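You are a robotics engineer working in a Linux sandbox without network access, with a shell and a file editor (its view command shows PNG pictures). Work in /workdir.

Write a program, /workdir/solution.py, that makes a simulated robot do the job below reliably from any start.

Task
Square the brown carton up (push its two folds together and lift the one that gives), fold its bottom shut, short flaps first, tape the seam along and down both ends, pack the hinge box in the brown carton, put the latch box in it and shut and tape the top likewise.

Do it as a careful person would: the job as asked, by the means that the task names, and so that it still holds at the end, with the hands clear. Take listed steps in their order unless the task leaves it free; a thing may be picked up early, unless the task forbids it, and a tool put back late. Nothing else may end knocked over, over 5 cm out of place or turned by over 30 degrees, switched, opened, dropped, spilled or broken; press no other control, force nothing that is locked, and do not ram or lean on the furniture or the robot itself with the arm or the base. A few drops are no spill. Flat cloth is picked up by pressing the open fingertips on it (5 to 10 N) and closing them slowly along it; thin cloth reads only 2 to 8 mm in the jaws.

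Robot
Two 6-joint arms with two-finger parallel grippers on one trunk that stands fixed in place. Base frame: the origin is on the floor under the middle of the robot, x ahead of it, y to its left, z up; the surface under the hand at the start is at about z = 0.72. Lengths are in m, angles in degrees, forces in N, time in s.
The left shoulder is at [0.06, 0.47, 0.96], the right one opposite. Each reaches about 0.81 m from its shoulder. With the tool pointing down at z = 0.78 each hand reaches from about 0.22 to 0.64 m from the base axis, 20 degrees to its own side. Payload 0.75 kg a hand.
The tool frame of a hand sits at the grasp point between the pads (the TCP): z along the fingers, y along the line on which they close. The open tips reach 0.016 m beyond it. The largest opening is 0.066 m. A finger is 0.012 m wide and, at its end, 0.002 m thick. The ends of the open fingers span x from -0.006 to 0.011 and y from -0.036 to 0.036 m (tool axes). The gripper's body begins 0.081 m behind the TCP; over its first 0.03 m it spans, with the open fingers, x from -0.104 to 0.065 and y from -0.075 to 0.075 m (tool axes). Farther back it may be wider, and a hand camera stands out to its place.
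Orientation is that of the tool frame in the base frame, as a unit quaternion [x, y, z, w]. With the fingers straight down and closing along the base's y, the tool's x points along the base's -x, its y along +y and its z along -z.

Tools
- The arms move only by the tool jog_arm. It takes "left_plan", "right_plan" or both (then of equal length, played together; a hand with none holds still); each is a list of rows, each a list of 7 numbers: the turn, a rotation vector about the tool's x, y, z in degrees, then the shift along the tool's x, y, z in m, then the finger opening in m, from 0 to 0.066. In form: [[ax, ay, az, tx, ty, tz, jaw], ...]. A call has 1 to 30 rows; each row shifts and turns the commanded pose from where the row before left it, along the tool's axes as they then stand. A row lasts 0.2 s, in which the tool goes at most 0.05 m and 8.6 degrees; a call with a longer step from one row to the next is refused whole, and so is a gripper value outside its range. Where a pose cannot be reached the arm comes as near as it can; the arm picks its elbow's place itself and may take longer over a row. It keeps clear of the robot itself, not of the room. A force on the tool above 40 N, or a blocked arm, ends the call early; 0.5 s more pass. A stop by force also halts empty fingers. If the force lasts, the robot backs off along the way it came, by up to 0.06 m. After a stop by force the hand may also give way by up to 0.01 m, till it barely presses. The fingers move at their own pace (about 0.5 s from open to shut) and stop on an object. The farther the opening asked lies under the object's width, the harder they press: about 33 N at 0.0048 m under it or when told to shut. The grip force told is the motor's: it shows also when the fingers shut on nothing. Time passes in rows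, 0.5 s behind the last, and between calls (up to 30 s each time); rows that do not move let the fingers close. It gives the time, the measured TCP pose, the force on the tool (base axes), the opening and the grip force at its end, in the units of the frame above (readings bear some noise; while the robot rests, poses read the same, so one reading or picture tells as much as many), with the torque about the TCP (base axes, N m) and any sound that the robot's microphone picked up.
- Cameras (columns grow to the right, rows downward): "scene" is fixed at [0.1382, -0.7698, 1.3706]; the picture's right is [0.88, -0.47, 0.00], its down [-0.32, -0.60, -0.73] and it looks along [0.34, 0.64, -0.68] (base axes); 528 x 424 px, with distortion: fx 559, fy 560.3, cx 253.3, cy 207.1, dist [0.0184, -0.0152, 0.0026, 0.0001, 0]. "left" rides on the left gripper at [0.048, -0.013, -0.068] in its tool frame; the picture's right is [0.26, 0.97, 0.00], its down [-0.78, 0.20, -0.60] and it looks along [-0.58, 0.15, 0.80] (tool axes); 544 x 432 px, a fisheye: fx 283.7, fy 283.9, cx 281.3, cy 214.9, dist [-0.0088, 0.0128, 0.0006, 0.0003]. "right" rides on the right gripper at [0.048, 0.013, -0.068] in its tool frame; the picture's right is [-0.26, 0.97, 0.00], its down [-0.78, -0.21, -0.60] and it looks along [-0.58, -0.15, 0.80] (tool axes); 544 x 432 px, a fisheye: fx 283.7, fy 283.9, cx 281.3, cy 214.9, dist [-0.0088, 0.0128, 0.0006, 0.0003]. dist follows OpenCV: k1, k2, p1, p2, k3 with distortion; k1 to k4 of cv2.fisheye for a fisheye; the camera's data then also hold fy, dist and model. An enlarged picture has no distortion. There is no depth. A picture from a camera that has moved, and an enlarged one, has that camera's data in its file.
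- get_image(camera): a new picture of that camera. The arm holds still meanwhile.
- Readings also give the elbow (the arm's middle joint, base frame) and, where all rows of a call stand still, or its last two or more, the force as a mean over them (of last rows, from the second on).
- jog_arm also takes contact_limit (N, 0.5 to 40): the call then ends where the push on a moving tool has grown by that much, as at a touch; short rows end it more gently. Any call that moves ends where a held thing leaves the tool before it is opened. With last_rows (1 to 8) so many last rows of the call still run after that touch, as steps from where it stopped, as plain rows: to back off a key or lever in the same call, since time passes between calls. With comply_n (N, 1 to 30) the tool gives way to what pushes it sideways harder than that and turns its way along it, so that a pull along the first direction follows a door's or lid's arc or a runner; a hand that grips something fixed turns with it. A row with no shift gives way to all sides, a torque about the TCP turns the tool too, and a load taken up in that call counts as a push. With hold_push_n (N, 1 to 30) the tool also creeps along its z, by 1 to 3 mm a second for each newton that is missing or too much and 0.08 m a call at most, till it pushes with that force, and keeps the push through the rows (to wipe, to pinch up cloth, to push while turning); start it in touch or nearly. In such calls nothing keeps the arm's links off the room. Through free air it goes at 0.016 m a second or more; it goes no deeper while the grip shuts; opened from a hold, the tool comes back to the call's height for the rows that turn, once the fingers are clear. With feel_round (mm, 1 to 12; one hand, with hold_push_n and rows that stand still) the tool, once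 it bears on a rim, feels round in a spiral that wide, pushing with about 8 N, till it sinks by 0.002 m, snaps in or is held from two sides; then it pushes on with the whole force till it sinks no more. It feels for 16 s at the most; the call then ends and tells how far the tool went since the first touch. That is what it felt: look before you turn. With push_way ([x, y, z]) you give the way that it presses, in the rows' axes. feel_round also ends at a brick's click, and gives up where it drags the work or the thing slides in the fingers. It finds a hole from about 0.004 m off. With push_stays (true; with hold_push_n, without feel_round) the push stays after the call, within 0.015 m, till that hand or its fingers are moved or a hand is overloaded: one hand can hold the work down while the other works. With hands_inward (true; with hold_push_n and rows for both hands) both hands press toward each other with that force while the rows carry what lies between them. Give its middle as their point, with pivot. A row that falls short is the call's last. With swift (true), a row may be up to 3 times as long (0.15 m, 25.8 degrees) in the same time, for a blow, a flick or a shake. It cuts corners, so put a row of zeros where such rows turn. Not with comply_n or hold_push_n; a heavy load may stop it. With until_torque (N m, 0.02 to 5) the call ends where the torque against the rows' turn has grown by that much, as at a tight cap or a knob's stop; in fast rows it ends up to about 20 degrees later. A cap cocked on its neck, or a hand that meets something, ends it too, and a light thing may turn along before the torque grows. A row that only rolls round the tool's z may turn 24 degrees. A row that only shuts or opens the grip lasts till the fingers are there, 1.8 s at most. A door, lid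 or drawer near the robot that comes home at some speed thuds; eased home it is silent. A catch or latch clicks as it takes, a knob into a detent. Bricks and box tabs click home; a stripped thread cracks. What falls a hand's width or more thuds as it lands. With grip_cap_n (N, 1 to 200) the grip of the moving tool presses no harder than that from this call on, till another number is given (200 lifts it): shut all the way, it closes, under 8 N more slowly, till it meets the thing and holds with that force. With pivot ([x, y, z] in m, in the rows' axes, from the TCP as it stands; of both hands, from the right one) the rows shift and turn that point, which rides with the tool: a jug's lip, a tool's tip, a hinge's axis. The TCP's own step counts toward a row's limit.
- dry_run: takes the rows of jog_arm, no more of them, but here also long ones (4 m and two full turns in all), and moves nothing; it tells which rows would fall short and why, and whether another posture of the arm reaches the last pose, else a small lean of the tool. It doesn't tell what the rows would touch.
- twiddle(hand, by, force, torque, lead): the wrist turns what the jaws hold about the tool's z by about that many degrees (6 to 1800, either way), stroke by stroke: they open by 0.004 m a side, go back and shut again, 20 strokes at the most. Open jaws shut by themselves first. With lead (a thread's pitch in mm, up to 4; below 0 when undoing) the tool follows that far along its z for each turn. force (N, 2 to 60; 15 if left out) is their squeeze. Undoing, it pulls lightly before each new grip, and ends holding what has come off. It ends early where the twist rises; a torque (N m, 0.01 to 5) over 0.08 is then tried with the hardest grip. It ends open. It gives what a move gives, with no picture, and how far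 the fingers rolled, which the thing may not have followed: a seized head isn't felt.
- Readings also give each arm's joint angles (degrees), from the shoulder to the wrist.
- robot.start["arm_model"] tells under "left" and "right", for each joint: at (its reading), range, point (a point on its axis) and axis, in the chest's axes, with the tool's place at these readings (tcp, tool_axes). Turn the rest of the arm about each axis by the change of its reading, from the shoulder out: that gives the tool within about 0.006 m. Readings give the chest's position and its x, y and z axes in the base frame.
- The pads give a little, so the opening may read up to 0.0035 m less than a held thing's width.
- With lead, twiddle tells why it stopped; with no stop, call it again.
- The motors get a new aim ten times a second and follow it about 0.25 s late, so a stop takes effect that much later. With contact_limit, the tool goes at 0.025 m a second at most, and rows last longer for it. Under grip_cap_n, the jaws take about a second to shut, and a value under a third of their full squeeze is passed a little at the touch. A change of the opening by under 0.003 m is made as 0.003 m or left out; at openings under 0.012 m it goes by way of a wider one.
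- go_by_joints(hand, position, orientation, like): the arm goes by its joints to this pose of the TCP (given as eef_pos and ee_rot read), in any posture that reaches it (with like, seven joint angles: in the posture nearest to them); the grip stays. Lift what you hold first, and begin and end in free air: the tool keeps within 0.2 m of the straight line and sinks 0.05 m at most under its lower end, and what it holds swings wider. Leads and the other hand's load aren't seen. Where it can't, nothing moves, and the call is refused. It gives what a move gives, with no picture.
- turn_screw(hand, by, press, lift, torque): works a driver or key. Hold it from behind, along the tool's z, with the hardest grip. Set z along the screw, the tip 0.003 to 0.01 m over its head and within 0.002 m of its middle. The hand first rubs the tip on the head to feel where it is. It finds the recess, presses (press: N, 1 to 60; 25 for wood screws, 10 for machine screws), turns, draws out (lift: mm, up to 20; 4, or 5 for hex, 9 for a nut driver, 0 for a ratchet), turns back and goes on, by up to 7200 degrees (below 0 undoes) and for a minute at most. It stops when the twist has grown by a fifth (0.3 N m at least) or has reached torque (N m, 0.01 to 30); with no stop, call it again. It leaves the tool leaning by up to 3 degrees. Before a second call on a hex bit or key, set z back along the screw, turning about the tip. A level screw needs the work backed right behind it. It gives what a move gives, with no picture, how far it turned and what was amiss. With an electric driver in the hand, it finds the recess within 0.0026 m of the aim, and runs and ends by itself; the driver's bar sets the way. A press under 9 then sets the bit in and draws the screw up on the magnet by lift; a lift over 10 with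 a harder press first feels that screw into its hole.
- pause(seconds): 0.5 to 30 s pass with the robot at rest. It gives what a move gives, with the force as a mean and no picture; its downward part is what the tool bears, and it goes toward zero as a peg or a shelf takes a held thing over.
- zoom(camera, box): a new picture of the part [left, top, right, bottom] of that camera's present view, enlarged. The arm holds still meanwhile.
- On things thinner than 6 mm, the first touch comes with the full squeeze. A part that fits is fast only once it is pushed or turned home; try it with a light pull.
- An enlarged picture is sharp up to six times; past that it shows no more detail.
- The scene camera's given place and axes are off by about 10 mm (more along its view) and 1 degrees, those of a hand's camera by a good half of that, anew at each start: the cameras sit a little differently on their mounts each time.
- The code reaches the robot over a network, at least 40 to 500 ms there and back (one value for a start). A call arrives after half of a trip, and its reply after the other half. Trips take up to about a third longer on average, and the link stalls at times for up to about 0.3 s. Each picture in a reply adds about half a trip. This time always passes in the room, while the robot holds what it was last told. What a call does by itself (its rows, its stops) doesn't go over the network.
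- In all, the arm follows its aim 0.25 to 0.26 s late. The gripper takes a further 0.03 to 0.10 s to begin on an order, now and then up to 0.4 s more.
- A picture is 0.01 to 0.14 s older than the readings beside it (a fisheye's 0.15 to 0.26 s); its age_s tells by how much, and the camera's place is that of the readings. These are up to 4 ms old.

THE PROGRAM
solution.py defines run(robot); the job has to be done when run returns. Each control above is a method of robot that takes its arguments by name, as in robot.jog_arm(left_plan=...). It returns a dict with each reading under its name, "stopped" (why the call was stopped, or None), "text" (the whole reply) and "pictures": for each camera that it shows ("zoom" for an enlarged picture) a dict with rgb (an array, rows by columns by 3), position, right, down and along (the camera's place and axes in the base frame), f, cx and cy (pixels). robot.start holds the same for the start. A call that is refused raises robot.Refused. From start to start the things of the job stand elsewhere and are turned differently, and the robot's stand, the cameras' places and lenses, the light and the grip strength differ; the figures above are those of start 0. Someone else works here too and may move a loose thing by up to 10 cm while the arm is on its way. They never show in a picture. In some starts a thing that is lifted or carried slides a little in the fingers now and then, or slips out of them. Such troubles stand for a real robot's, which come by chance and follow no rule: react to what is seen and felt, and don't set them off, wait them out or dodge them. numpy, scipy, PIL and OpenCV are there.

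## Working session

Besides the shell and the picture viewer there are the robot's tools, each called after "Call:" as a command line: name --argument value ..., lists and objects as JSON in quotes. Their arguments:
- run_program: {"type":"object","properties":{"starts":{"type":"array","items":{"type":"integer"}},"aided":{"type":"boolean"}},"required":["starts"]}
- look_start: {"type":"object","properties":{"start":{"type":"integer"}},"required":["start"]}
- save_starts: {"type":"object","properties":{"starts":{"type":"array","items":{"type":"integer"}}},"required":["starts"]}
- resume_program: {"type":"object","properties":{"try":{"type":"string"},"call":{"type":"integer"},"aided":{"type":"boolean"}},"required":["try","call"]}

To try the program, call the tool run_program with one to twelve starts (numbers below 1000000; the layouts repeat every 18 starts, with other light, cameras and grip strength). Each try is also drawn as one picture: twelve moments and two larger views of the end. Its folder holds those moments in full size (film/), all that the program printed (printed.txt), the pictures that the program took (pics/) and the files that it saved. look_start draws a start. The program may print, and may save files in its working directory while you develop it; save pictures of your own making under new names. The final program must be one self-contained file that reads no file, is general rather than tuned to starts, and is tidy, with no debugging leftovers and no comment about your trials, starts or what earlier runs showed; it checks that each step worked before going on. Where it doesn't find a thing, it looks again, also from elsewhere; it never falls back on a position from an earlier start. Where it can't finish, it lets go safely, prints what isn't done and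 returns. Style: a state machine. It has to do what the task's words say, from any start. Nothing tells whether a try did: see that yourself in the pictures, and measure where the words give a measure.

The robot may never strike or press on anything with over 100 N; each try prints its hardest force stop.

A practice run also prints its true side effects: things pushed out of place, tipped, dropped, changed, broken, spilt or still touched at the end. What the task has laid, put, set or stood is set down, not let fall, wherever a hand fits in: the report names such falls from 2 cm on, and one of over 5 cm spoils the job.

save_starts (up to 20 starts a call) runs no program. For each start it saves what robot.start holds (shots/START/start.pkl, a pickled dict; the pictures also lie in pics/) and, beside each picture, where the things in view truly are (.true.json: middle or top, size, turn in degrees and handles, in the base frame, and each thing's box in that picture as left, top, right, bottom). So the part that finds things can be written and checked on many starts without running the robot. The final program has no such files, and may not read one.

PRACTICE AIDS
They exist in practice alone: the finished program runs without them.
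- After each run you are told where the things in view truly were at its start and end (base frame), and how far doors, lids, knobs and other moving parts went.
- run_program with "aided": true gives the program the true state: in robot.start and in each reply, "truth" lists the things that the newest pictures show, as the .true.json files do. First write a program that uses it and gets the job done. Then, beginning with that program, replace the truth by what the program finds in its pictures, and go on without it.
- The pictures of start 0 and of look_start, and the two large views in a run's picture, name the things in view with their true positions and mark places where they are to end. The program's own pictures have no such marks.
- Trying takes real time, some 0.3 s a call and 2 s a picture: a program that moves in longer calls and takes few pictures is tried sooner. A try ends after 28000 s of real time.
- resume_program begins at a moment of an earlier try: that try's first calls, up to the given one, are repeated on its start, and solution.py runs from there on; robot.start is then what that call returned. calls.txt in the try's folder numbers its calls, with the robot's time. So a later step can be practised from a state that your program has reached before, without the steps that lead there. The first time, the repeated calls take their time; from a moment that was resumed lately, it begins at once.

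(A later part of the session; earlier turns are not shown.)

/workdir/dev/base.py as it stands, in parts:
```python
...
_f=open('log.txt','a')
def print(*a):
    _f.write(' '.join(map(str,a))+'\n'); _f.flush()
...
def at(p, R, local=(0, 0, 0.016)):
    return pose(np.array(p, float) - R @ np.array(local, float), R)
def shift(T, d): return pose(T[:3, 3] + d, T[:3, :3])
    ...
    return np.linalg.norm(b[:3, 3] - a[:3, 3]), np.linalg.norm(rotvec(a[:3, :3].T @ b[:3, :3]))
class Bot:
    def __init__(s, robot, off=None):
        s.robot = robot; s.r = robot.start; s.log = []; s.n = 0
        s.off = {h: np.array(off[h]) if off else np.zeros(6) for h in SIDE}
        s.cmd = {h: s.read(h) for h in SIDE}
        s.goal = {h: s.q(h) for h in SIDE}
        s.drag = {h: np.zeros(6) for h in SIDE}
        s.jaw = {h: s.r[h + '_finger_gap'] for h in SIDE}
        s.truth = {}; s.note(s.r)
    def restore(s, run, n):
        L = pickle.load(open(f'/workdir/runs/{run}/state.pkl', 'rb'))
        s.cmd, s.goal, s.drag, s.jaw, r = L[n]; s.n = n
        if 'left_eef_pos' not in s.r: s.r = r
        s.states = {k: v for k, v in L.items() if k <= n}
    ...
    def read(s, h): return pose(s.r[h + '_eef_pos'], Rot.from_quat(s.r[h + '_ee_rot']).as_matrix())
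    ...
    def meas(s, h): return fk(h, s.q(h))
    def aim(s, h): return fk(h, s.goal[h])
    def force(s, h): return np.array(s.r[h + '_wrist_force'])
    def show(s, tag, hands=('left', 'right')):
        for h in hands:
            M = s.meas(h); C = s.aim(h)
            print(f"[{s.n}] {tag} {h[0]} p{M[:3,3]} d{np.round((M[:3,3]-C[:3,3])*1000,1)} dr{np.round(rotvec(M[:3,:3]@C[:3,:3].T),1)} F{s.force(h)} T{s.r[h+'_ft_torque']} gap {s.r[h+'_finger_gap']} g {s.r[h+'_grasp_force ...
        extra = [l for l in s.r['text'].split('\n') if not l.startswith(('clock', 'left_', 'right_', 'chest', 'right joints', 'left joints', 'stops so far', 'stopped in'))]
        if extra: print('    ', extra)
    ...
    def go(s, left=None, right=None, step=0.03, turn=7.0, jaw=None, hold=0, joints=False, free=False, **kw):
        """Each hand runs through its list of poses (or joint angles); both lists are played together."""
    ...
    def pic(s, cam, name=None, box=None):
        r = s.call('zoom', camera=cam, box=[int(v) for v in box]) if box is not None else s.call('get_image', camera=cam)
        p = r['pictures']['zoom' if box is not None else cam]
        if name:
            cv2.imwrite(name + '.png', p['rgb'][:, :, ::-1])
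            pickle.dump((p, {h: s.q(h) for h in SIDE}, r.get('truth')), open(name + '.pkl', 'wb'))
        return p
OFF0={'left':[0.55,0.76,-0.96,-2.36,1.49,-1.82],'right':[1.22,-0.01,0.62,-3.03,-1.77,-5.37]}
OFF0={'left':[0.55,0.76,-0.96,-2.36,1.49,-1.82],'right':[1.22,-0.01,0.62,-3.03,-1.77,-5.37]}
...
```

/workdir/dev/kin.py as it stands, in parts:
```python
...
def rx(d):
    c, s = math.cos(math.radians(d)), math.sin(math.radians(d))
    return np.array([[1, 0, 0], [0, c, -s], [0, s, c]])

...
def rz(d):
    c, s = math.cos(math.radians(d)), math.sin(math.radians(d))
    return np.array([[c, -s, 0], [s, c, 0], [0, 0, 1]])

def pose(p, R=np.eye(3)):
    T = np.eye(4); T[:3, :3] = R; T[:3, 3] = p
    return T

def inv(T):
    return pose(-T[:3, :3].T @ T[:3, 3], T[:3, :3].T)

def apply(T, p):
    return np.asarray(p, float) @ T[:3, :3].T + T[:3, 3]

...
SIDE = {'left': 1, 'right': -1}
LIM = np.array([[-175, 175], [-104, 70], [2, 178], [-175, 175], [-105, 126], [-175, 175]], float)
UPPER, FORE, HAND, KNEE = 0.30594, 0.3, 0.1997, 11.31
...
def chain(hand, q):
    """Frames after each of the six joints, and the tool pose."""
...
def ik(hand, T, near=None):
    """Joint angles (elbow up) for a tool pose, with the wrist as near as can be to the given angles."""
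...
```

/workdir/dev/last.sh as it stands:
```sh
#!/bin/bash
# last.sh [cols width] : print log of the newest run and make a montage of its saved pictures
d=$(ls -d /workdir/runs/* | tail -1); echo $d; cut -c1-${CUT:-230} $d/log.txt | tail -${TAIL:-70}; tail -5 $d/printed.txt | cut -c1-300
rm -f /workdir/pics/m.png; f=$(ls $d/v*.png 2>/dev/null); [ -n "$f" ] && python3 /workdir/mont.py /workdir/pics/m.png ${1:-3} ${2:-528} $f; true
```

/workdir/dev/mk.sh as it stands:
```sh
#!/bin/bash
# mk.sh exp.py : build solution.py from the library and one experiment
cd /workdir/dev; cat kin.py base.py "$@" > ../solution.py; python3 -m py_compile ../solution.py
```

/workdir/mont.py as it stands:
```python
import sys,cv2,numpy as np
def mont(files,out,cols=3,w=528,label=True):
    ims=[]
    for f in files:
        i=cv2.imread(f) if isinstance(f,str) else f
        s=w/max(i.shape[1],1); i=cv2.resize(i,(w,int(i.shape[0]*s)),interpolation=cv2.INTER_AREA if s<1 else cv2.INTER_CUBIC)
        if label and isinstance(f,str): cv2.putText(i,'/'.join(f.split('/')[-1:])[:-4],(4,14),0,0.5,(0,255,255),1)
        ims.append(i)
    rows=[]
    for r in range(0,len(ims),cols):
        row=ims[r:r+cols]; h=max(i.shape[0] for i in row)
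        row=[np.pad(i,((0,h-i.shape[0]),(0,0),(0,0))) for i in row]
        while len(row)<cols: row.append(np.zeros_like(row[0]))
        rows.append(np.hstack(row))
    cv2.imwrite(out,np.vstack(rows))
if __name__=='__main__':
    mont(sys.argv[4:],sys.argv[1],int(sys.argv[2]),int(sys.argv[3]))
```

View /workdir/pics/m.png

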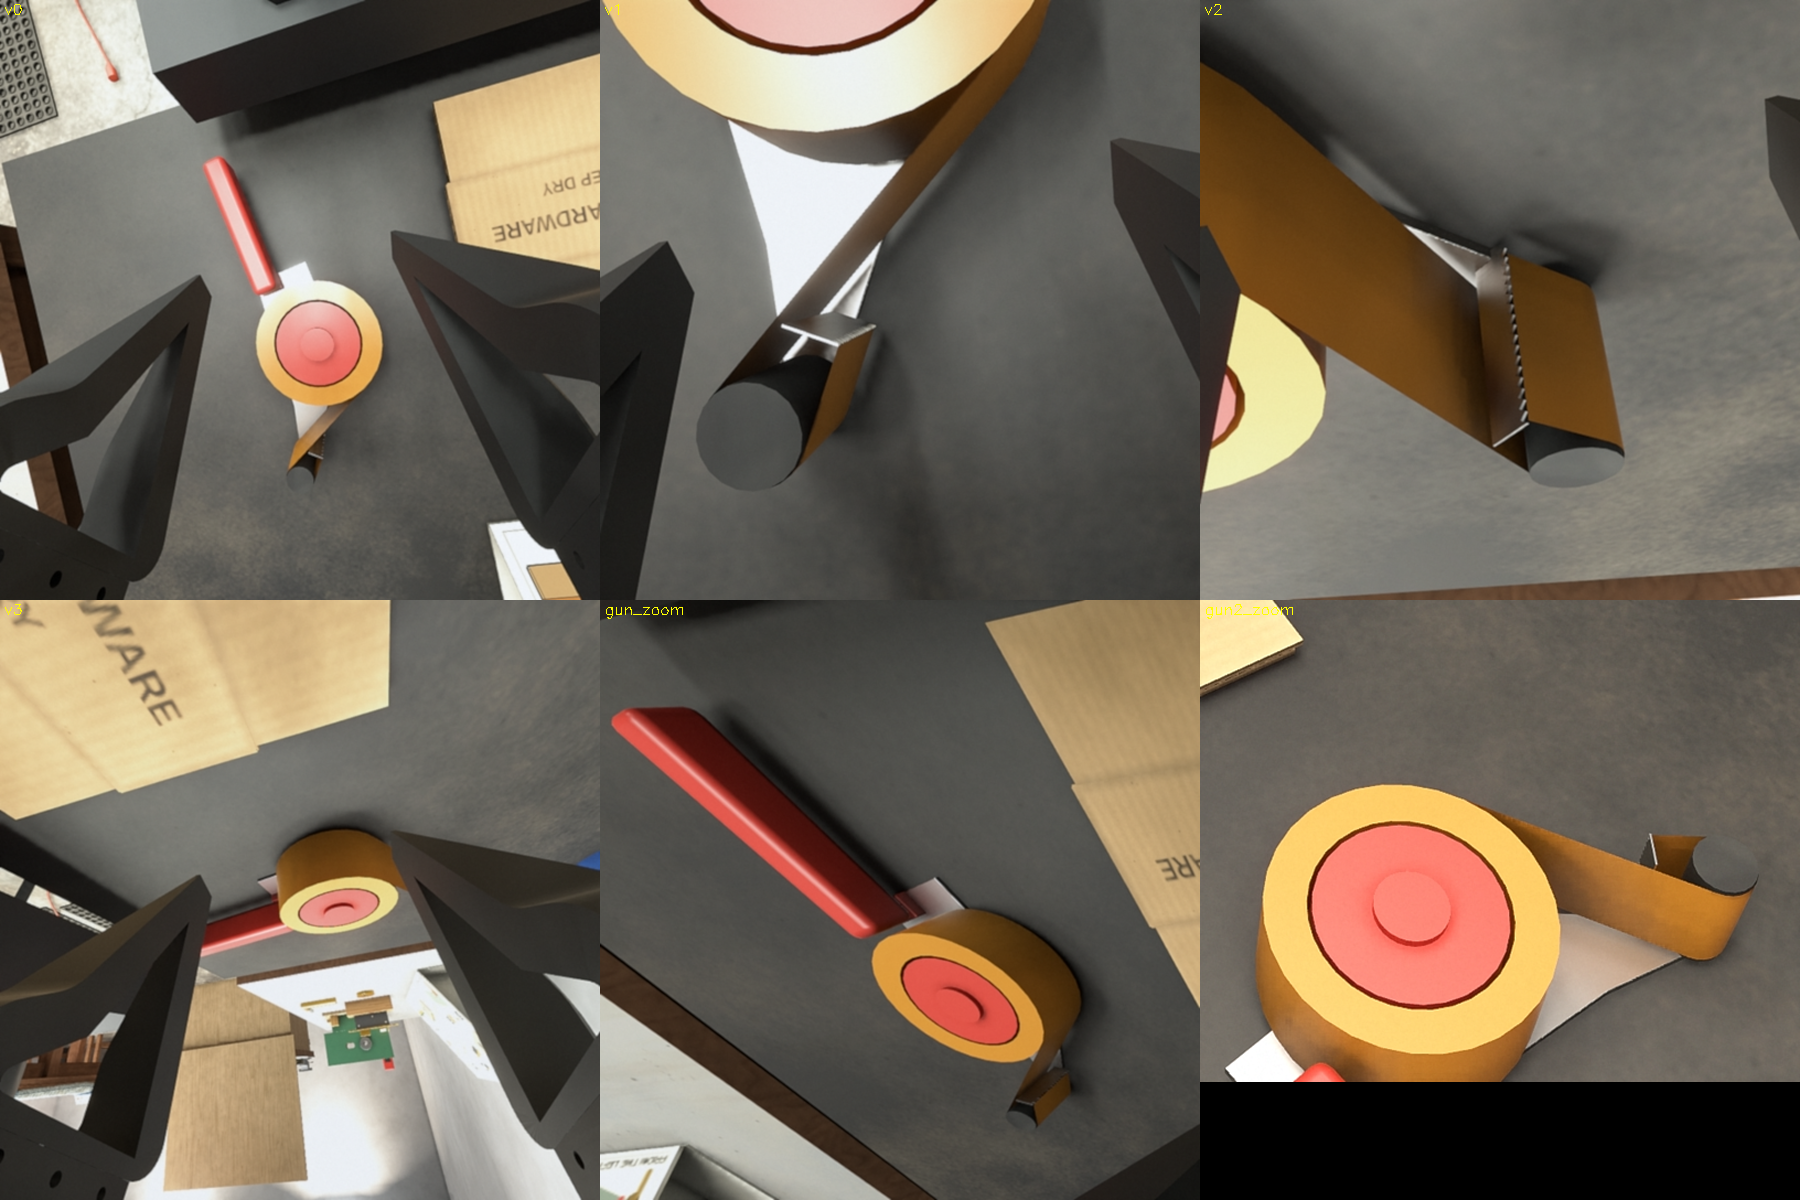

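```bash
cd /workdir; cat dev/lib.py; cat > dev/cart.py <<'E'
A2,B2,HS,HL,FL=0.1115,0.0765,0.042,0.0455,0.076
def cart(b):
    """true carton frame: x to the left wall, y to the back wall, z to the top; origin in the middle"""
    t=b.truth; P=[];Q=[]
    def add(n,k,p):
        if n in b.seen and k in t[n]: P.append(p); Q.append(t[n][k])
    add('brown carton','centre',[0,-B2,0])
    for w,p in (('left',[A2,0]),('right',[-A2,0]),('back',[0,B2]),('front',[0,-B2])):
        add('brown carton %s wall'%w,'centre',p+[0])
        h=HS if w in('left','right') else HL
        add('brown carton %s top flap'%w,'pivot',p+[h]); add('brown carton %s bottom flap'%w,'pivot',p+[-h])
    P=np.array(P,float);Q=np.array(Q,float)
    R=Rot.align_vectors(Q-Q.mean(0),P-P.mean(0))[0].as_matrix()
    return pose(Q.mean(0)-R@P.mean(0),R)
def csay(b,tag=''):
    T=cart(b); t=b.truth
    g = lambda n: ('%.0f' % t[n]['now'] + ('' if n in b.seen else '?')) if n in t else '-'
    print(f"[{b.n}] {tag} c{T[:3,3].round(3)} head {np.degrees(np.arctan2(T[1,0],T[0,0])):.1f} up{T[2,:3].round(2)} wall {g('brown carton left wall')}",*[' %s %s'%(e[0],' '.join(g('brown carton %s %s flap' % (w, e)) for w in ('left', 'right', 'front', 'back'))) for e in ('bottom','top')],'FL',b.force('left').round(0),'FR',b.force('right').round(0),(b.r['stopped'] or '')[:60],[l[:150] for l in b.r['text'].split('\n') if not l.startswith(('clock', 'left_', 'right_', 'chest', 'right joints', 'left joints', 'stops so far', 'stopped in'))] or '')
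    return T
def tip(b,h): return apply(b.meas(h),[0,0,0.016])
E
cat > dev/geo.py <<'E'
from lib import *
def boxpts(lo,hi,n=3):
    g=np.stack(np.meshgrid(*[np.linspace(a,b,max(2,int((b-a)/0.02)+2)) for a,b in zip(lo,hi)],indexing='ij'),-1).reshape(-1,3)
    return g[(np.isclose(g,lo)|np.isclose(g,hi)).any(1)]
def handpts(jaw,skip=0.0):
    P=[]
    for d in np.arange(skip,0.098,0.008):
        w=0.002+0.33*d; x0,x1=-0.006-0.22*d,0.011+0.18*d
        for s in (1,-1):
            for x in (x0,x1):
                for y in (jaw/2,jaw/2+w): P.append([x,s*y,0.016-d])
    body=np.vstack([boxpts([-0.03,-0.075,-0.111],[0.02,0.075,-0.081]),boxpts([-0.104,-0.021,-0.13],[-0.03,0.021,-0.084]),boxpts([0.03,-0.03,-0.09],[0.065,0.03,-0.06]),boxpts([-0.035,-0.03,-0.22],[0.03,0.03,-0.111])])
    return np.array(P),body
def armpts(h,q):
    F,T=chain(h,q); e,w=F[2][:3,3],F[4][:3,3]
    return e+(w-e)*np.linspace(0,1,11)[:,None]   # radius 0.035
def sdbox(P,T,half):
    d=np.abs(apply(inv(T),P))-half
    return (np.linalg.norm(np.maximum(d,0),axis=1)+np.minimum(d.max(1),0)).min()
PLATE=(pose([-0.1,0,0.775]),np.array([0.29,0.62,0.055]))
TABLE=(pose([0.4,0,0.62]),np.array([1,1,0.1]))
def slack(h,T,near=None):
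    q=ik(h,T,near)
    if q is None: return None,-99
    w=np.linalg.norm(T[:3,3]-HAND*T[:3,2]-[0.06,0.47*SIDE[h],0.96])
    return q,min(np.minimum(q-LIM[:,0],LIM[:,1]-q).min(),(0.606-w)*500)
E
cd dev; cat > x2.py <<'E'
from geo import *
exec(open('base.py').read().split('class Bot')[0].replace("def print","def _p"))
def squeeze(c,head,phi,tau,s,half,flip):
    """hand pose; phi: lean of the hand's side about the long axis (0 = above), flip: camera up or down"""
    B=rz(head); a=B[:,0]*s
    d=B@rx(phi)@[0,0,1]; z=-a*np.cos(np.radians(tau))-d*np.sin(np.radians(tau))
    R=aim(z,np.cross(a,d))
    if (R[:,0]@d>0)!=flip: R=R@rz(180)
    return at(np.array(c)+a*half,R)
for c,head in (([0.33,-0.14,0.80],90),([0.39,-0.12,0.85],120),([0.39,-0.12,0.80],120),([0.39,-0.1,0.85],135)):
  for flip in (False,True):
    for tau in (25,35):
      print(c,head,'flip',flip,'tau',tau)
      for h in SIDE:
        o=''
        for phi in (-45,0,45):
            T=squeeze(c,head,phi,tau,SIDE[h],0.113,flip); q,sl=slack(h,T)
            f,bd=handpts(0.04); P=apply(T,np.vstack([f,bd]))
            o+=f" | {None if q is None else q.round().astype(int)} s{sl:.0f} z{P[:,2].min():.3f} pl{sdbox(P,*PLATE):.3f}"
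        print('  ',h[0],o)
E
python3 x2.py
```

```text
import json,pickle,cv2,glob,sys,itertools
exec(open('/workdir/dev/kin.py').read()); exec(open('/workdir/dev/cam.py').read())
np.set_printoptions(precision=4,suppress=True,linewidth=170)
def loadcam(f):
    p=json.load(open(f[:-4]+'.json')); p['rgb']=cv2.imread(f)[:,:,::-1].copy(); return Cam(p)
def corners(c,size,yaw):
    return np.array(c)+np.array(list(itertools.product([-.5,.5],repeat=3)))*size@rz(yaw).T
[0.33, -0.14, 0.8] 90 flip False tau 25
   l  | [ 56  43 114 160  51 140] s15 z0.760 pl0.030 | [  48   42  106  120   44 -149] s26 z0.773 pl0.065 | [ 42  51  92  98  62 -94] s19 z0.760 pl0.100
   r  | [  6  37 147 115  74 128] s31 z0.760 pl0.030 | [   5   31  136   89   65 -167] s8 z0.773 pl0.065 | [   4   41  121   71   78 -114] s29 z0.760 pl0.100
[0.33, -0.14, 0.8] 90 flip False tau 35
   l  | [ 60  39 115 175  40 132] s-0 z0.772 pl0.018 | [  50   38  103  104   33 -133] s32 z0.790 pl0.066 | [ 42  51  85  83  63 -80] s19 z0.772 pl0.112
   r  | [ 12  31 153 130  68 126] s25 z0.772 pl0.018 | [   8   24  137   85   54 -157] s18 z0.790 pl0.066 | [   6   38  117   62   76 -105] s32 z0.772 pl0.112
[0.33, -0.14, 0.8] 90 flip True tau 25
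   l  | [ 56  43 114 160  51 -40] s15 z0.748 pl0.036 | [ 48  42 106 120  44  31] s28 z0.748 pl0.065 | [42 51 92 98 62 86] s19 z0.748 pl0.088
   r  | [  6  37 147 115  74 -52] s31 z0.748 pl0.036 | [  5  31 136  89  65  13] s39 z0.748 pl0.065 | [  4  41 121  71  78  66] s29 z0.748 pl0.088
[0.33, -0.14, 0.8] 90 flip True tau 35
   l  | [ 60  39 115 175  40 -48] s-0 z0.765 pl0.024 | [ 50  38 103 104  33  47] s32 z0.772 pl0.065 | [ 42  51  85  83  63 100] s19 z0.765 pl0.105
   r  | [ 12  31 153 130  68 -54] s25 z0.765 pl0.024 | [  8  24 137  85  54  23] s41 z0.772 pl0.065 | [  6  38 117  62  76  75] s32 z0.765 pl0.105
[0.39, -0.12, 0.85] 120 flip False tau 25
   l  | [  71   35  114 -140   47  112] s35 z0.810 pl0.009 | [  61   30  117 -177   31  178] s-3 z0.823 pl0.053 | [  51   35  115  144   46 -114] s31 z0.810 pl0.063
   r  | [  7  41 100  75  80 172] s3 z0.810 pl0.207 | [  10   46   83   58   89 -133] s24 z0.823 pl0.238 | [ 12  60  59  55 110 -83] s10 z0.810 pl0.241
[0.39, -0.12, 0.85] 120 flip False tau 35
   l  | [  74   34  109 -117   42   93] s36 z0.822 pl0.009 | [  61   27  112 -175   14  176] s-1 z0.840 pl0.062 | [ 49  33 110 121  41 -95] s37 z0.822 pl0.077
   r  | [  8  34 108  78  69 170] s5 z0.822 pl0.194 | [  12   41   85   52   83 -129] s29 z0.840 pl0.237 | [ 15  61  51  48 114 -80] s9 z0.822 pl0.242
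[0.39, -0.12, 0.85] 120 flip True tau 25
   l  | [  71   35  114 -140   47  -68] s35 z0.798 pl0.009 | [  61   30  117 -177   31   -2] s-2 z0.798 pl0.037 | [ 51  35 115 144  46  66] s31 z0.798 pl0.025
   r  | [  7  41 100  75  80  -8] s29 z0.798 pl0.213 | [10 46 83 58 89 47] s24 z0.798 pl0.237 | [ 12  60  59  55 110  97] s10 z0.798 pl0.243
[0.39, -0.12, 0.85] 120 flip True tau 35
   l  | [  74   34  109 -117   42  -87] s36 z0.815 pl0.007 | [  61   27  112 -175   14   -4] s-0 z0.822 pl0.040 | [ 49  33 110 121  41  85] s37 z0.815 pl0.045
   r  | [  8  34 108  78  69 -10] s36 z0.815 pl0.201 | [12 41 85 52 83 51] s29 z0.822 pl0.236 | [ 15  61  51  48 114 100] s9 z0.815 pl0.244
[0.39, -0.12, 0.8] 120 flip False tau 25
   l  | [  71   43  112 -143   52  117] s27 z0.760 pl-0.007 | [  61   38  115 -178   38  179] s-4 z0.773 pl0.018 | [  51   43  113  147   52 -119] s27 z0.760 pl0.055
   r  | [  7  49  98  76  78 167] s8 z0.760 pl0.191 | [  10   52   81   58   86 -137] s18 z0.773 pl0.232 | [ 12  66  56  54 108 -86] s4 z0.760 pl0.239
[0.39, -0.12, 0.8] 120 flip False tau 35
   l  | [  74   42  107 -123   45  101] s28 z0.772 pl-0.005 | [  61   35  112 -177   21  178] s-3 z0.790 pl0.032 | [  49   41  109  127   44 -103] s29 z0.772 pl0.068
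   r  | [  8  42 106  80  68 164] s11 z0.772 pl0.177 | [  12   47   85   52   79 -133] s23 z0.790 pl0.228 | [ 15  67  49  47 111 -83] s3 z0.772 pl0.241
[0.39, -0.12, 0.8] 120 flip True tau 25
   l  | [  71   43  112 -143   52  -63] s27 z0.748 pl-0.009 | [  61   38  115 -178   38   -1] s-3 z0.748 pl0.015 | [ 51  43 113 147  52  61] s27 z0.748 pl0.023
   r  | [  7  49  98  76  78 -13] s21 z0.748 pl0.204 | [10 52 81 58 86 43] s18 z0.748 pl0.233 | [ 12  66  56  54 108  94] s4 z0.748 pl0.241
[0.39, -0.12, 0.8] 120 flip True tau 35
   l  | [  74   42  107 -123   45  -79] s28 z0.765 pl-0.003 | [  61   35  112 -177   21   -2] s-2 z0.772 pl0.026 | [ 49  41 109 127  44  77] s29 z0.765 pl0.040
   r  | [  8  42 106  80  68 -16] s28 z0.765 pl0.192 | [12 47 85 52 79 47] s23 z0.772 pl0.229 | [ 15  67  49  47 111  97] s3 z0.765 pl0.242
[0.39, -0.1, 0.85] 135 flip False tau 25
   l  | [  81   38  107 -111   55   98] s32 z0.810 pl-0.010 | [  72   30  116 -136   37  155] s20 z0.823 pl0.013 | [  63   32  121  179   46 -132] s-4 z0.810 pl0.027
   r  | [  12   52   75   67   91 -177] s-2 z0.810 pl0.255 | [  15   61   51   55  105 -124] s9 z0.823 pl0.264 | None s-99 z0.810 pl0.269
[0.39, -0.1, 0.85] 135 flip False tau 35
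   l  | [ 82  38 100 -93  55  82] s32 z0.822 pl-0.001 | [  71   27  112 -117   24  134] s41 z0.840 pl0.027 | [  58   29  119  159   36 -118] s16 z0.822 pl0.044
   r  | [  12   45   85   68   79 -180] s-5 z0.822 pl0.239 | [  17   55   56   47   99 -124] s15 z0.840 pl0.263 | None s-99 z0.822 pl0.270
[0.39, -0.1, 0.85] 135 flip True tau 25
   l  | [  81   38  107 -111   55  -82] s32 z0.798 pl-0.014 | [  72   30  116 -136   37  -25] s39 z0.798 pl-0.013 | [ 63  32 121 179  46  48] s-4 z0.798 pl-0.011
   r  | [12 52 75 67 91  3] s18 z0.798 pl0.257 | [ 15  61  51  55 105  56] s9 z0.798 pl0.263 | None s-99 z0.798 pl0.270
[0.39, -0.1, 0.85] 135 flip True tau 35
   l  | [ 82  38 100 -93  55 -98] s32 z0.815 pl-0.005 | [  71   27  112 -117   24  -46] s43 z0.822 pl0.001 | [ 58  29 119 159  36  62] s16 z0.815 pl0.005
   r  | [12 45 85 68 79  0] s25 z0.815 pl0.244 | [17 55 56 47 99 56] s15 z0.822 pl0.261 | None s-99 z0.815 pl0.271
```

```bash
cd /workdir/dev; python3 lay.py
```

```text
0: C(0.32,-0.21,-90) hinge b(0.39,0.20,-170) latch b(0.44,0.10,175) leaflet(0.70,-0.21,-90) 
1: C(0.45,-0.21,-95) hinge b(0.26,0.11,26) latch b(0.46,0.14,-142) leaflet(0.71,-0.19,-104) red tap(0.39,-0.47,16) 
2: C(0.45,-0.14,-63) hinge b(0.29,0.15,-122) latch b(0.49,0.17,62) red tap(0.50,-0.40,3) leaflet(0.73,-0.05,-82) 
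3: C(0.42,-0.28,-82) hinge b(0.35,0.05,33) latch b(0.49,0.14,-133) red tap(0.42,-0.61,-9) leaflet(0.70,-0.24,-101) 
4: C(0.32,-0.21,-90) hinge b(0.29,0.21,125) latch b(0.48,0.16,-110) leaflet(0.70,-0.21,-90) folding(0.73,0.26,-92) 
5: C(0.37,-0.21,-90) hinge b(0.29,0.06,-35) latch b(0.28,0.20,-126) red tap(0.40,-0.56,10) 
6: C(0.42,-0.26,-90) hinge b(0.41,0.12,110) latch b(0.56,0.01,130) red tap(0.45,-0.61,10) 
7: hinge b(0.35,0.10,70) latch b(0.46,0.12,69) leaflet(0.73,-0.31,-92) 
8: C(0.45,-0.08,-69) hinge b(0.32,0.32,80) latch b(0.42,0.20,-90) 
9: C(0.39,-0.22,-77) hinge b(0.40,0.04,64) latch b(0.52,0.06,-109) leaflet(0.75,-0.27,-91) 
10: C(0.32,-0.13,-81) hinge b(0.29,0.14,69) latch b(0.58,0.05,-109) leaflet(0.72,-0.26,-89) 
11: C(0.29,-0.13,-81) hinge b(0.23,0.20,72) latch b(0.40,0.18,-114) leaflet(0.69,-0.26,-97) red tap(0.38,-0.52,36) 
12: C(0.48,-0.30,-72) hinge b(0.38,0.11,-113) latch b(0.34,-0.03,-12) red tap(0.45,-0.62,22) 
13: C(0.43,-0.28,-116) hinge b(0.30,0.11,-67) latch b(0.44,0.08,-69) leaflet(0.74,-0.22,-99) red tap(0.37,-0.62,-2) 
14: C(0.39,-0.20,-86) hinge b(0.33,0.21,45) latch b(0.46,0.12,118) red tap(0.50,-0.53,20) leaflet(0.79,-0.13,-93) 
15: C(0.48,-0.12,-96) hinge b(0.29,0.20,-111) latch b(0.48,0.15,143) 
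16: C(0.44,-0.14,-94) hinge b(0.35,0.20,77) latch b(0.26,0.23,85) leaflet(0.75,-0.16,-90) 
17: C(0.36,-0.06,-112) hinge b(0.45,0.21,82) latch b(0.56,0.33,-9) leaflet(0.71,-0.09,-83) 
```

View /workdir/pics/m.png

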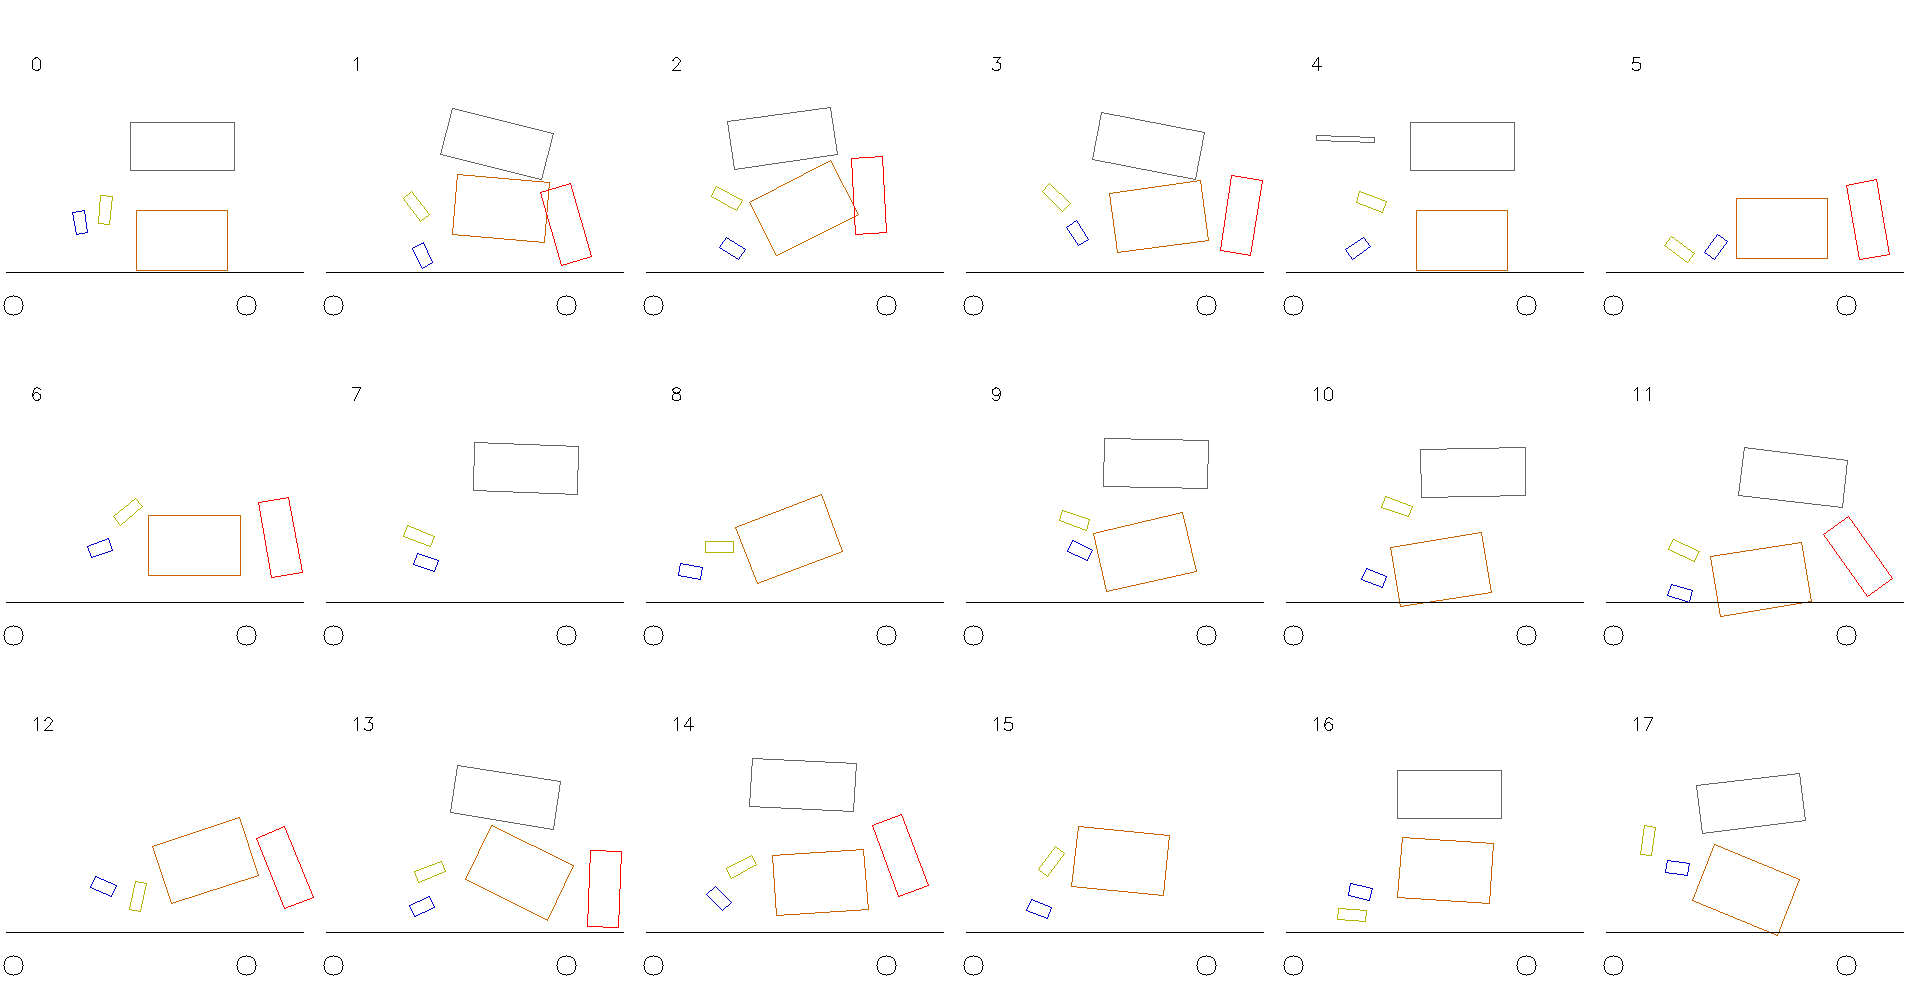

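```bash
cd /workdir; cat >> dev/cart.py <<'E'
def squeeze(c,head,phi,tau,s,half,flip=True):
    B=rz(head); a=B[:,0]*s
    d=B@rx(phi)@[0,0,1]; z=-a*np.cos(np.radians(tau))-d*np.sin(np.radians(tau))
    R=aim(z,np.cross(a,d))
    if (R[:,0]@d>0)!=flip: R=R@rz(180)
    return at(np.array(c)+a*half,R)
E
cat > dev/x1.py <<'E'
def run(robot):
    b = Bot(robot,OFF0); b.restore('026_start0',59)
    b.pic('scene'); T=csay(b,'start'); c=T[:3,3]; H=np.degrees(np.arctan2(T[1,0],T[0,0]))
    def both(c,H,phi,half,**kw):
        return b.go(left=squeeze(c,H,phi+12,35,1,half),right=squeeze(c,H,phi,35,-1,half),**kw)
    b.go(left=shift(b.aim('left'),[0,0,0.06]),right=shift(b.aim('right'),[0,-0.03,0.02]))
    both(c+[0,0,0.03],H,-45,0.15,joints=True,jaw={'left':0.04,'right':0.04}); b.show('pre')
    both(c,H,-45,0.125,step=0.015); b.show('pre'); csay(b)
    for half in (0.116,0.112,0.108,0.104):
        both(c,H,-45,half,step=0.005); csay(b,half); print(tip(b,'left'),tip(b,'right'))
    b.pic('scene','v0'); b.pic('left','v1')
    c1=np.array([0.36,-0.13,0.885])
    both(c+[0,0,0.03],H,-45,half,step=0.01); csay(b,'lift'); print(tip(b,'left'),tip(b,'right'))
    both(c1,H,-45,half,step=0.015); csay(b,'lift')
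    for phi in range(-40,46,5): pass
    b.go(left=[squeeze(c1,H,p+12,35,1,half) for p in range(-39,46,6)],right=[squeeze(c1,H,p,35,-1,half) for p in range(-39,46,6)]); csay(b,'turned'); b.show('t')
    b.pic('scene','v2')
    c2=np.array([0.385,-0.12,0.86])
    W=[(c1+(c2-c1)*t,H+(120-H)*t) for t in np.linspace(0,1,9)[1:]]
    b.go(left=[squeeze(p,h,57,35,1,half) for p,h in W],right=[squeeze(p,h,45,35,-1,half) for p,h in W]); csay(b,'yawed'); b.show('t')
    for z in (0.85,0.845,0.84):
        both([0.385,-0.12,z],120,45,half,step=0.005); csay(b,z); print(tip(b,'left'),tip(b,'right'))
    both([0.385,-0.12,z],120,45,0.13,step=0.005); csay(b,'open')
    b.pic('scene','v3')
E
dev/mk.sh cart.py x1.py
```

```text
(no output)
```

Call:
resume_program --try "026_start0" --call 59 --aided true

```text
start 0: the program ran to its end; ended at 122 s after 20 calls; force stops 0; side effects: pk carton back is still touched; picture: runs/027_start0/film.png
truly, at the start (base frame, m): brown carton middle [0.32, -0.135, 0.722], turned -90.0 degrees; hinge box middle [0.394, 0.201, 0.734], turned -170.0 degrees; brown carton inside top [0.28, -0.135, 0.798], turned -90.0 degrees; latch box middle [0.444, 0.1, 0.737], turned 175.0 degrees; brown carton left wall middle [0.32, -0.1, 0.728], turned to 2.0 degrees (shut 90.0, open 0.0); brown carton left top flap middle [0.4, -0.1, 0.728], turned to 0.0 degrees (shut 90.0, open 0.0); brown carton left bottom flap middle [0.24, -0.1, 0.728], turned to 0.0 degrees (shut 90.0, open 0.0); brown carton front top flap middle [0.404, -0.135, 0.722], turned to 0.0 degrees (shut 90.0, open 0.0); brown carton front bottom flap middle [0.236, -0.135, 0.722], turned to 0.0 degrees (shut 90.0, open 0.0); brown carton back wall middle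 [0.32, -0.285, 0.731], turned to 178.0 degrees (shut 90.0, open 0.0); brown carton back top flap middle [0.404, -0.285, 0.731], turned to 0.0 degrees (shut 90.0, open 0.0); brown carton back bottom flap middle [0.236, -0.285, 0.731], turned to 0.0 degrees (shut 90.0, open 0.0); brown carton right wall middle [0.32, -0.32, 0.724], turned to 2.0 degrees (shut 90.0, open 0.0); brown carton right top flap middle [0.4, -0.32, 0.724], turned to -0.0 degrees (shut 90.0, open 0.0); brown carton right bottom flap middle [0.24, -0.32, 0.724], turned to -0.0 degrees (shut 90.0, open 0.0); leaflet middle [0.699, -0.21, 0.853], turned -90.0 degrees
truly, at the end (base frame, m): brown carton middle [0.316, -0.16, 0.722], turned -91.0 degrees; hinge box middle [0.394, 0.201, 0.734], turned -170.0 degrees; brown carton inside top [0.277, -0.159, 0.798], turned -91.0 degrees; latch box middle [0.444, 0.1, 0.737], turned 175.0 degrees; brown carton left wall middle [0.318, -0.028, 0.795], turned to 105.4 degrees (shut 90.0, open 0.0); brown carton right top flap middle [0.395, -0.253, 0.797], turned to -1.3 degrees (shut 90.0, open 0.0); brown carton left top flap middle [0.397, -0.028, 0.795], turned to -0.8 degrees (shut 90.0, open 0.0); brown carton left bottom flap middle [0.238, -0.027, 0.795], turned to 0.0 degrees (shut 90.0, open 0.0); brown carton back wall middle [0.317, -0.12, 0.87], turned to 74.6 degrees (shut 90.0, open 0.0); brown carton back top flap middle [0.4, -0.121, 0.866], turned to 5.6 degrees (shut 90.0, open 0.0); brown carton right wall middle [0.315, -0.251, 0.797], turned to 105.4 degrees (shut 90.0, open 0.0); brown carton front top flap middle [0.4, -0.161, 0.723], turned to 1.3 degrees (shut 90.0, open 0.0); brown carton back bottom flap middle [0.233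, -0.119, 0.87], turned to 0.0 degrees (shut 90.0, open 0.0); brown carton right bottom flap middle [0.235, -0.251, 0.796], turned to -0.0 degrees (shut 90.0, open 0.0); leaflet middle [0.699, -0.21, 0.853], turned -90.0 degrees; brown carton front bottom flap middle [0.232, -0.159, 0.722], turned to 0.1 degrees (shut 90.0, open 0.0)
truly, parts that move: brown carton left wall turns from 90 (shut) to 0 (open) degrees: 2 at the start, 2 to 135 on the way, 105.4 at the end; brown carton left top flap turns from 90 (shut) to 0 (open) degrees: 0 at the start, -0.8 to 0.2 on the way, -0.8 at the end; brown carton left bottom flap turns from 90 (shut) to 0 (open) degrees: 0 at the start, 0 to 0 on the way, 0 at the end; brown carton front top flap turns from 90 (shut) to 0 (open) degrees: 0 at the start, 0 to 1.3 on the way, 1.3 at the end; brown carton front bottom flap turns from 90 (shut) to 0 (open) degrees: 0 at the start, 0 to 0.1 on the way, 0.1 at the end; brown carton back wall turns from 90 (shut) to 0 (open) degrees: 178 at the start, 45 to 178 on the way, 74.6 at the end; brown carton back top flap turns from 90 (shut) to 0 (open) degrees: 0 at the start, 0 to 18.4 on the way, 5.6 at the end; brown carton back bottom flap turns from 90 (shut) to 0 (open) degrees: 0 at the start, 0 to 0 on the way, 0 at the end
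```

```bash
cd /workdir; dev/last.sh 4 450
```

```text
/workdir/runs/027_start0
[60] start c[ 0.329 -0.142  0.799] head 89.3 up[-0.  1.  0.] wall 90  b 0 -0 0 0  t 0 -0 - 0 FL [ 2. -2. -4.] FR [ 3.  1. -5.]  
[62] pre l p[0.3226 0.0228 0.8337] d[-3.   2.  -2.8] dr[ 0.2 -0.1 -0.1] F[ 2.2 -1.   4.6] T[-0.09, -0.04, -0.06] gap 0.04 g 0.0 q[ 54.  30. 121. 155.  33. -25.] 
[62] pre r p[ 0.3196 -0.3043  0.8348] d[-0.7  1.1 -0.5] dr[-0.  -0.2  0.1] F[3.1 0.5 5.2] T[-0.19, 0.13, 0.05] gap 0.04 g 0.1 q[  1.  22. 156. 117.  65. -49.] 
[63] pre l p[ 0.3232 -0.0029  0.8043] d[-2.1  1.2 -2.1] dr[0.3 0.  0.2] F[-3.5  6.3  6.7] T[0.33, 0.11, 0.03] gap 0.04 g 0.0 q[ 57.  37. 115. 160.  34. -27.] 
[63] pre r p[ 0.3227 -0.2808  0.8054] d[ 2.2 -0.5  0.1] dr[-0.1 -0.3  0.1] F[-1.8 -1.5  8.1] T[-0.2, 0.19, 0.05] gap 0.04 g 0.1 q[  8.  31. 154. 127.  69. -55.] 
[63]  c[ 0.329 -0.142  0.799] head 89.3 up[-0.  1.  0.] wall 90  b 0 -0 0 0  t 0 -0 - 0 FL [-4.  6.  7.] FR [-2. -2.  8.]  
[64] 0.116 c[ 0.328 -0.141  0.799] head 88.7 up[ 0.  1. -0.] wall 90  b 0 -0 0 0  t 0 -0 - 0 FL [-5. 13.  5.] FR [-5. -7.  3.]  
[ 0.3301 -0.0218  0.7931] [ 0.331  -0.2607  0.7978]
[65] 0.112 c[ 0.329 -0.141  0.799] head 88.7 up[0. 1. 0.] wall 89  b 0 -0 0 0  t 0 -0 - 0 FL [-5. 18.  6.] FR [ -5. -13.   3.]  
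[ 0.3328 -0.0218  0.7893] [ 0.3349 -0.2606  0.7967]
[66] 0.108 c[ 0.328 -0.141  0.799] head 88.7 up[ 0.  1. -0.] wall 90  b 0 -0 0 0  t 0 -0 - 0 FL [-6. 24.  6.] FR [ -5. -18.   4.]  
[ 0.335  -0.0209  0.786 ] [ 0.3367 -0.2603  0.7952]
[67] 0.104 c[ 0.328 -0.14   0.799] head 88.4 up[-0.  1. -0.] wall 90  b 0 -0 0 0  t 0 -0 - 0 FL [-7. 30.  7.] FR [ -6. -24.   1.]  
[ 0.3385 -0.0203  0.7816] [ 0.3383 -0.2594  0.7939]
[70] lift c[ 0.337 -0.138  0.834] head 83.7 up[ 0.2   0.98 -0.01] wall 119  b 0 -0 0 0  t 0 -0 - 0 FL [  6.  -7. -10.] FR [  3.  -1. -12.]  
[ 0.3285 -0.0332  0.8149] [ 0.3271 -0.2472  0.827 ]
[71] lift c[ 0.341 -0.136  0.83 ] head 82.3 up[ 0.17  0.99 -0.01] wall 119  b 0 -0 0 0  t 0 -0 - 0 FL [ 1.  1. -9.] FR [ -1.  -2. -10.]  
[72] turned c[ 0.326 -0.147  0.799] head 87.7 up[-0.  1. -0.] wall 91  b 0 -0 0 0  t 0 -0 - 6 FL [-12.   8.   3.] FR [-4. -0. 11.]  
[72] t l p[ 0.3671 -0.0127  0.8861] d[-2.   0.3 -3.9] dr[ 0.1  0.3 -0.1] F[-11.8   8.2   3. ] T[0.17, -0.25, 0.2] gap 0.04 g 0.1 q[ 38.  49.  74.  78.  75. 122.] 
[72] t r p[ 0.3712 -0.2463  0.8984] d[6.1 0.9 6.9] dr[ 1.1 -1.8 -0.5] F[-3.9 -0.2 11.4] T[-0.21, -0.43, -0.24] gap 0.0393 g 0.0 q[  8.  27. 111.  63.  83.  89.] 
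[74] yawed c[ 0.319 -0.149  0.798] head 89.0 up[-0.03  1.   -0.  ] wall 95  b 0 -0 0 0  t 0 2 1 5 FL [ 8. -5. -3.] FR [-16.  -3.   4.]  
[74] t l p[ 0.3325 -0.0144  0.8644] d[-0.6  0.3 -0.6] dr[ 0.1  0.3 -0.1] F[ 8.  -4.7 -2.9] T[-0.29, 0.1, -0.19] gap 0.0404 g 1.7 q[ 47.  36. 108. 119.  49.  95.] 
[74] t r p[ 0.4491 -0.2187  0.8637] d[-0.1 -0.5 -2.8] dr[-0.6  0.  -0.1] F[-15.6  -3.4   4.1] T[0.05, -0.13, -0.21] gap 0.0402 g 0.6 q[ 16.  58.  55.  48. 112. 100.] 
[75] 0.85 c[ 0.319 -0.15   0.798] head 89.0 up[-0.03  1.   -0.  ] wall 94  b 0 -0 0 0  t 0 2 1 11 FL [-7.  8. 12.] FR [-2. -2.  7.]  
[ 0.333  -0.0318  0.8588] [ 0.4387 -0.2097  0.8505]
[76] 0.845 c[ 0.319 -0.151  0.798] head 89.1 up[-0.02  1.   -0.  ] wall 94  b 0 -0 0 0  t 0 2 1 15 FL [-8.  8. 14.] FR [-11.  -4.   8.]  
[ 0.3332 -0.0338  0.8586] [ 0.4384 -0.2104  0.8465]
[77] 0.84 c[ 0.32  -0.152  0.799] head 89.1 up[-0.02  1.   -0.01] wall 93  b 0 -0 0 0  t 0 2 1 18 FL [-8.  8. 17.] FR [-14.  -6.  10.]  
[ 0.3337 -0.0363  0.8587] [ 0.4388 -0.2106  0.8423]
[78] open c[ 0.316 -0.14   0.796] head 89.3 up[-0.08  1.    0.  ] wall 105  b 0 -0 0 0  t -1 -1 1 6 FL [10. -4.  3.] FR [-17.  -3.   4.]  
```

View /workdir/pics/m.png

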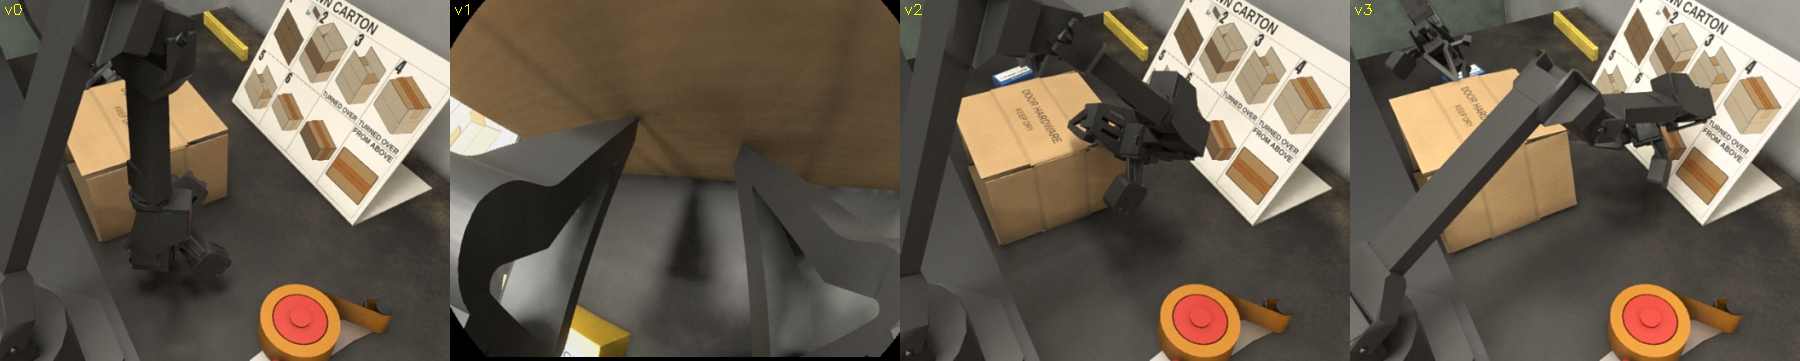

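```bash
cd /workdir; sed -i 's/    return at(np.array(c)+a\*half,R)/    return at(np.array(c)+a*half,R,[0.011 if flip else -0.006,0,0.016])/' dev/cart.py
cat > dev/x1.py <<'E'
def run(robot):
    b = Bot(robot,OFF0); b.restore('026_start0',59)
    b.pic('scene'); T=csay(b,'start'); c=T[:3,3]; H=np.degrees(np.arctan2(T[1,0],T[0,0])); tau=25
    tp=lambda h: apply(b.meas(h),[0.011,0,0.016])
    def both(W,half,tag,**kw):
        r=b.go(left=[squeeze(c,H,phi+12,tau,1,half) for c,H,phi in W],right=[squeeze(c,H,phi,tau,-1,half) for c,H,phi in W],**kw)
        T=csay(b,tag); print('    ',(apply(inv(T),tp('left'))*1000).round(1),(apply(inv(T),tp('right'))*1000).round(1),'span',np.linalg.norm(tp('left')-tp('right')).round(4))
    b.go(left=shift(b.aim('left'),[0,0,0.06]),right=shift(b.aim('right'),[0,-0.03,0.02]))
    both([(c+[0,0,0.03],H,-45)],0.15,'pre',joints=True,jaw={'left':0.04,'right':0.04},free=True)
    both([(c,H,-45)],0.125,'pre',step=0.015,free=True)
    for half in (0.116,0.113,0.111,0.109):
        both([(c,H,-45)],half,half,step=0.005)
    b.pic('scene','v0')
    c1=np.array([0.36,-0.13,0.885])
    both([(c+[0,0,0.03],H,-45)],half,'lift',step=0.01)
    both([(c1,H,-45)],half,'lift',step=0.015)
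    for p in (-45,-15,15):
        both([(c1,H,p+d) for d in range(5,31,5)],half,'turn')
    b.show('t'); b.pic('scene','v2')
    c2=np.array([0.385,-0.12,0.86])
    both([(c1+(c2-c1)*t,H+(120-H)*t,45) for t in np.linspace(0,1,9)[1:]],half,'yawed'); b.show('t')
    for z in (0.85,0.845,0.84):
        both([([0.385,-0.12,z],120,45)],half,z,step=0.005)
    both([([0.385,-0.12,z],120,45)],0.13,'open',step=0.005)
    b.pic('scene','v3')
E
dev/mk.sh cart.py x1.py
```

```text
(no output)
```

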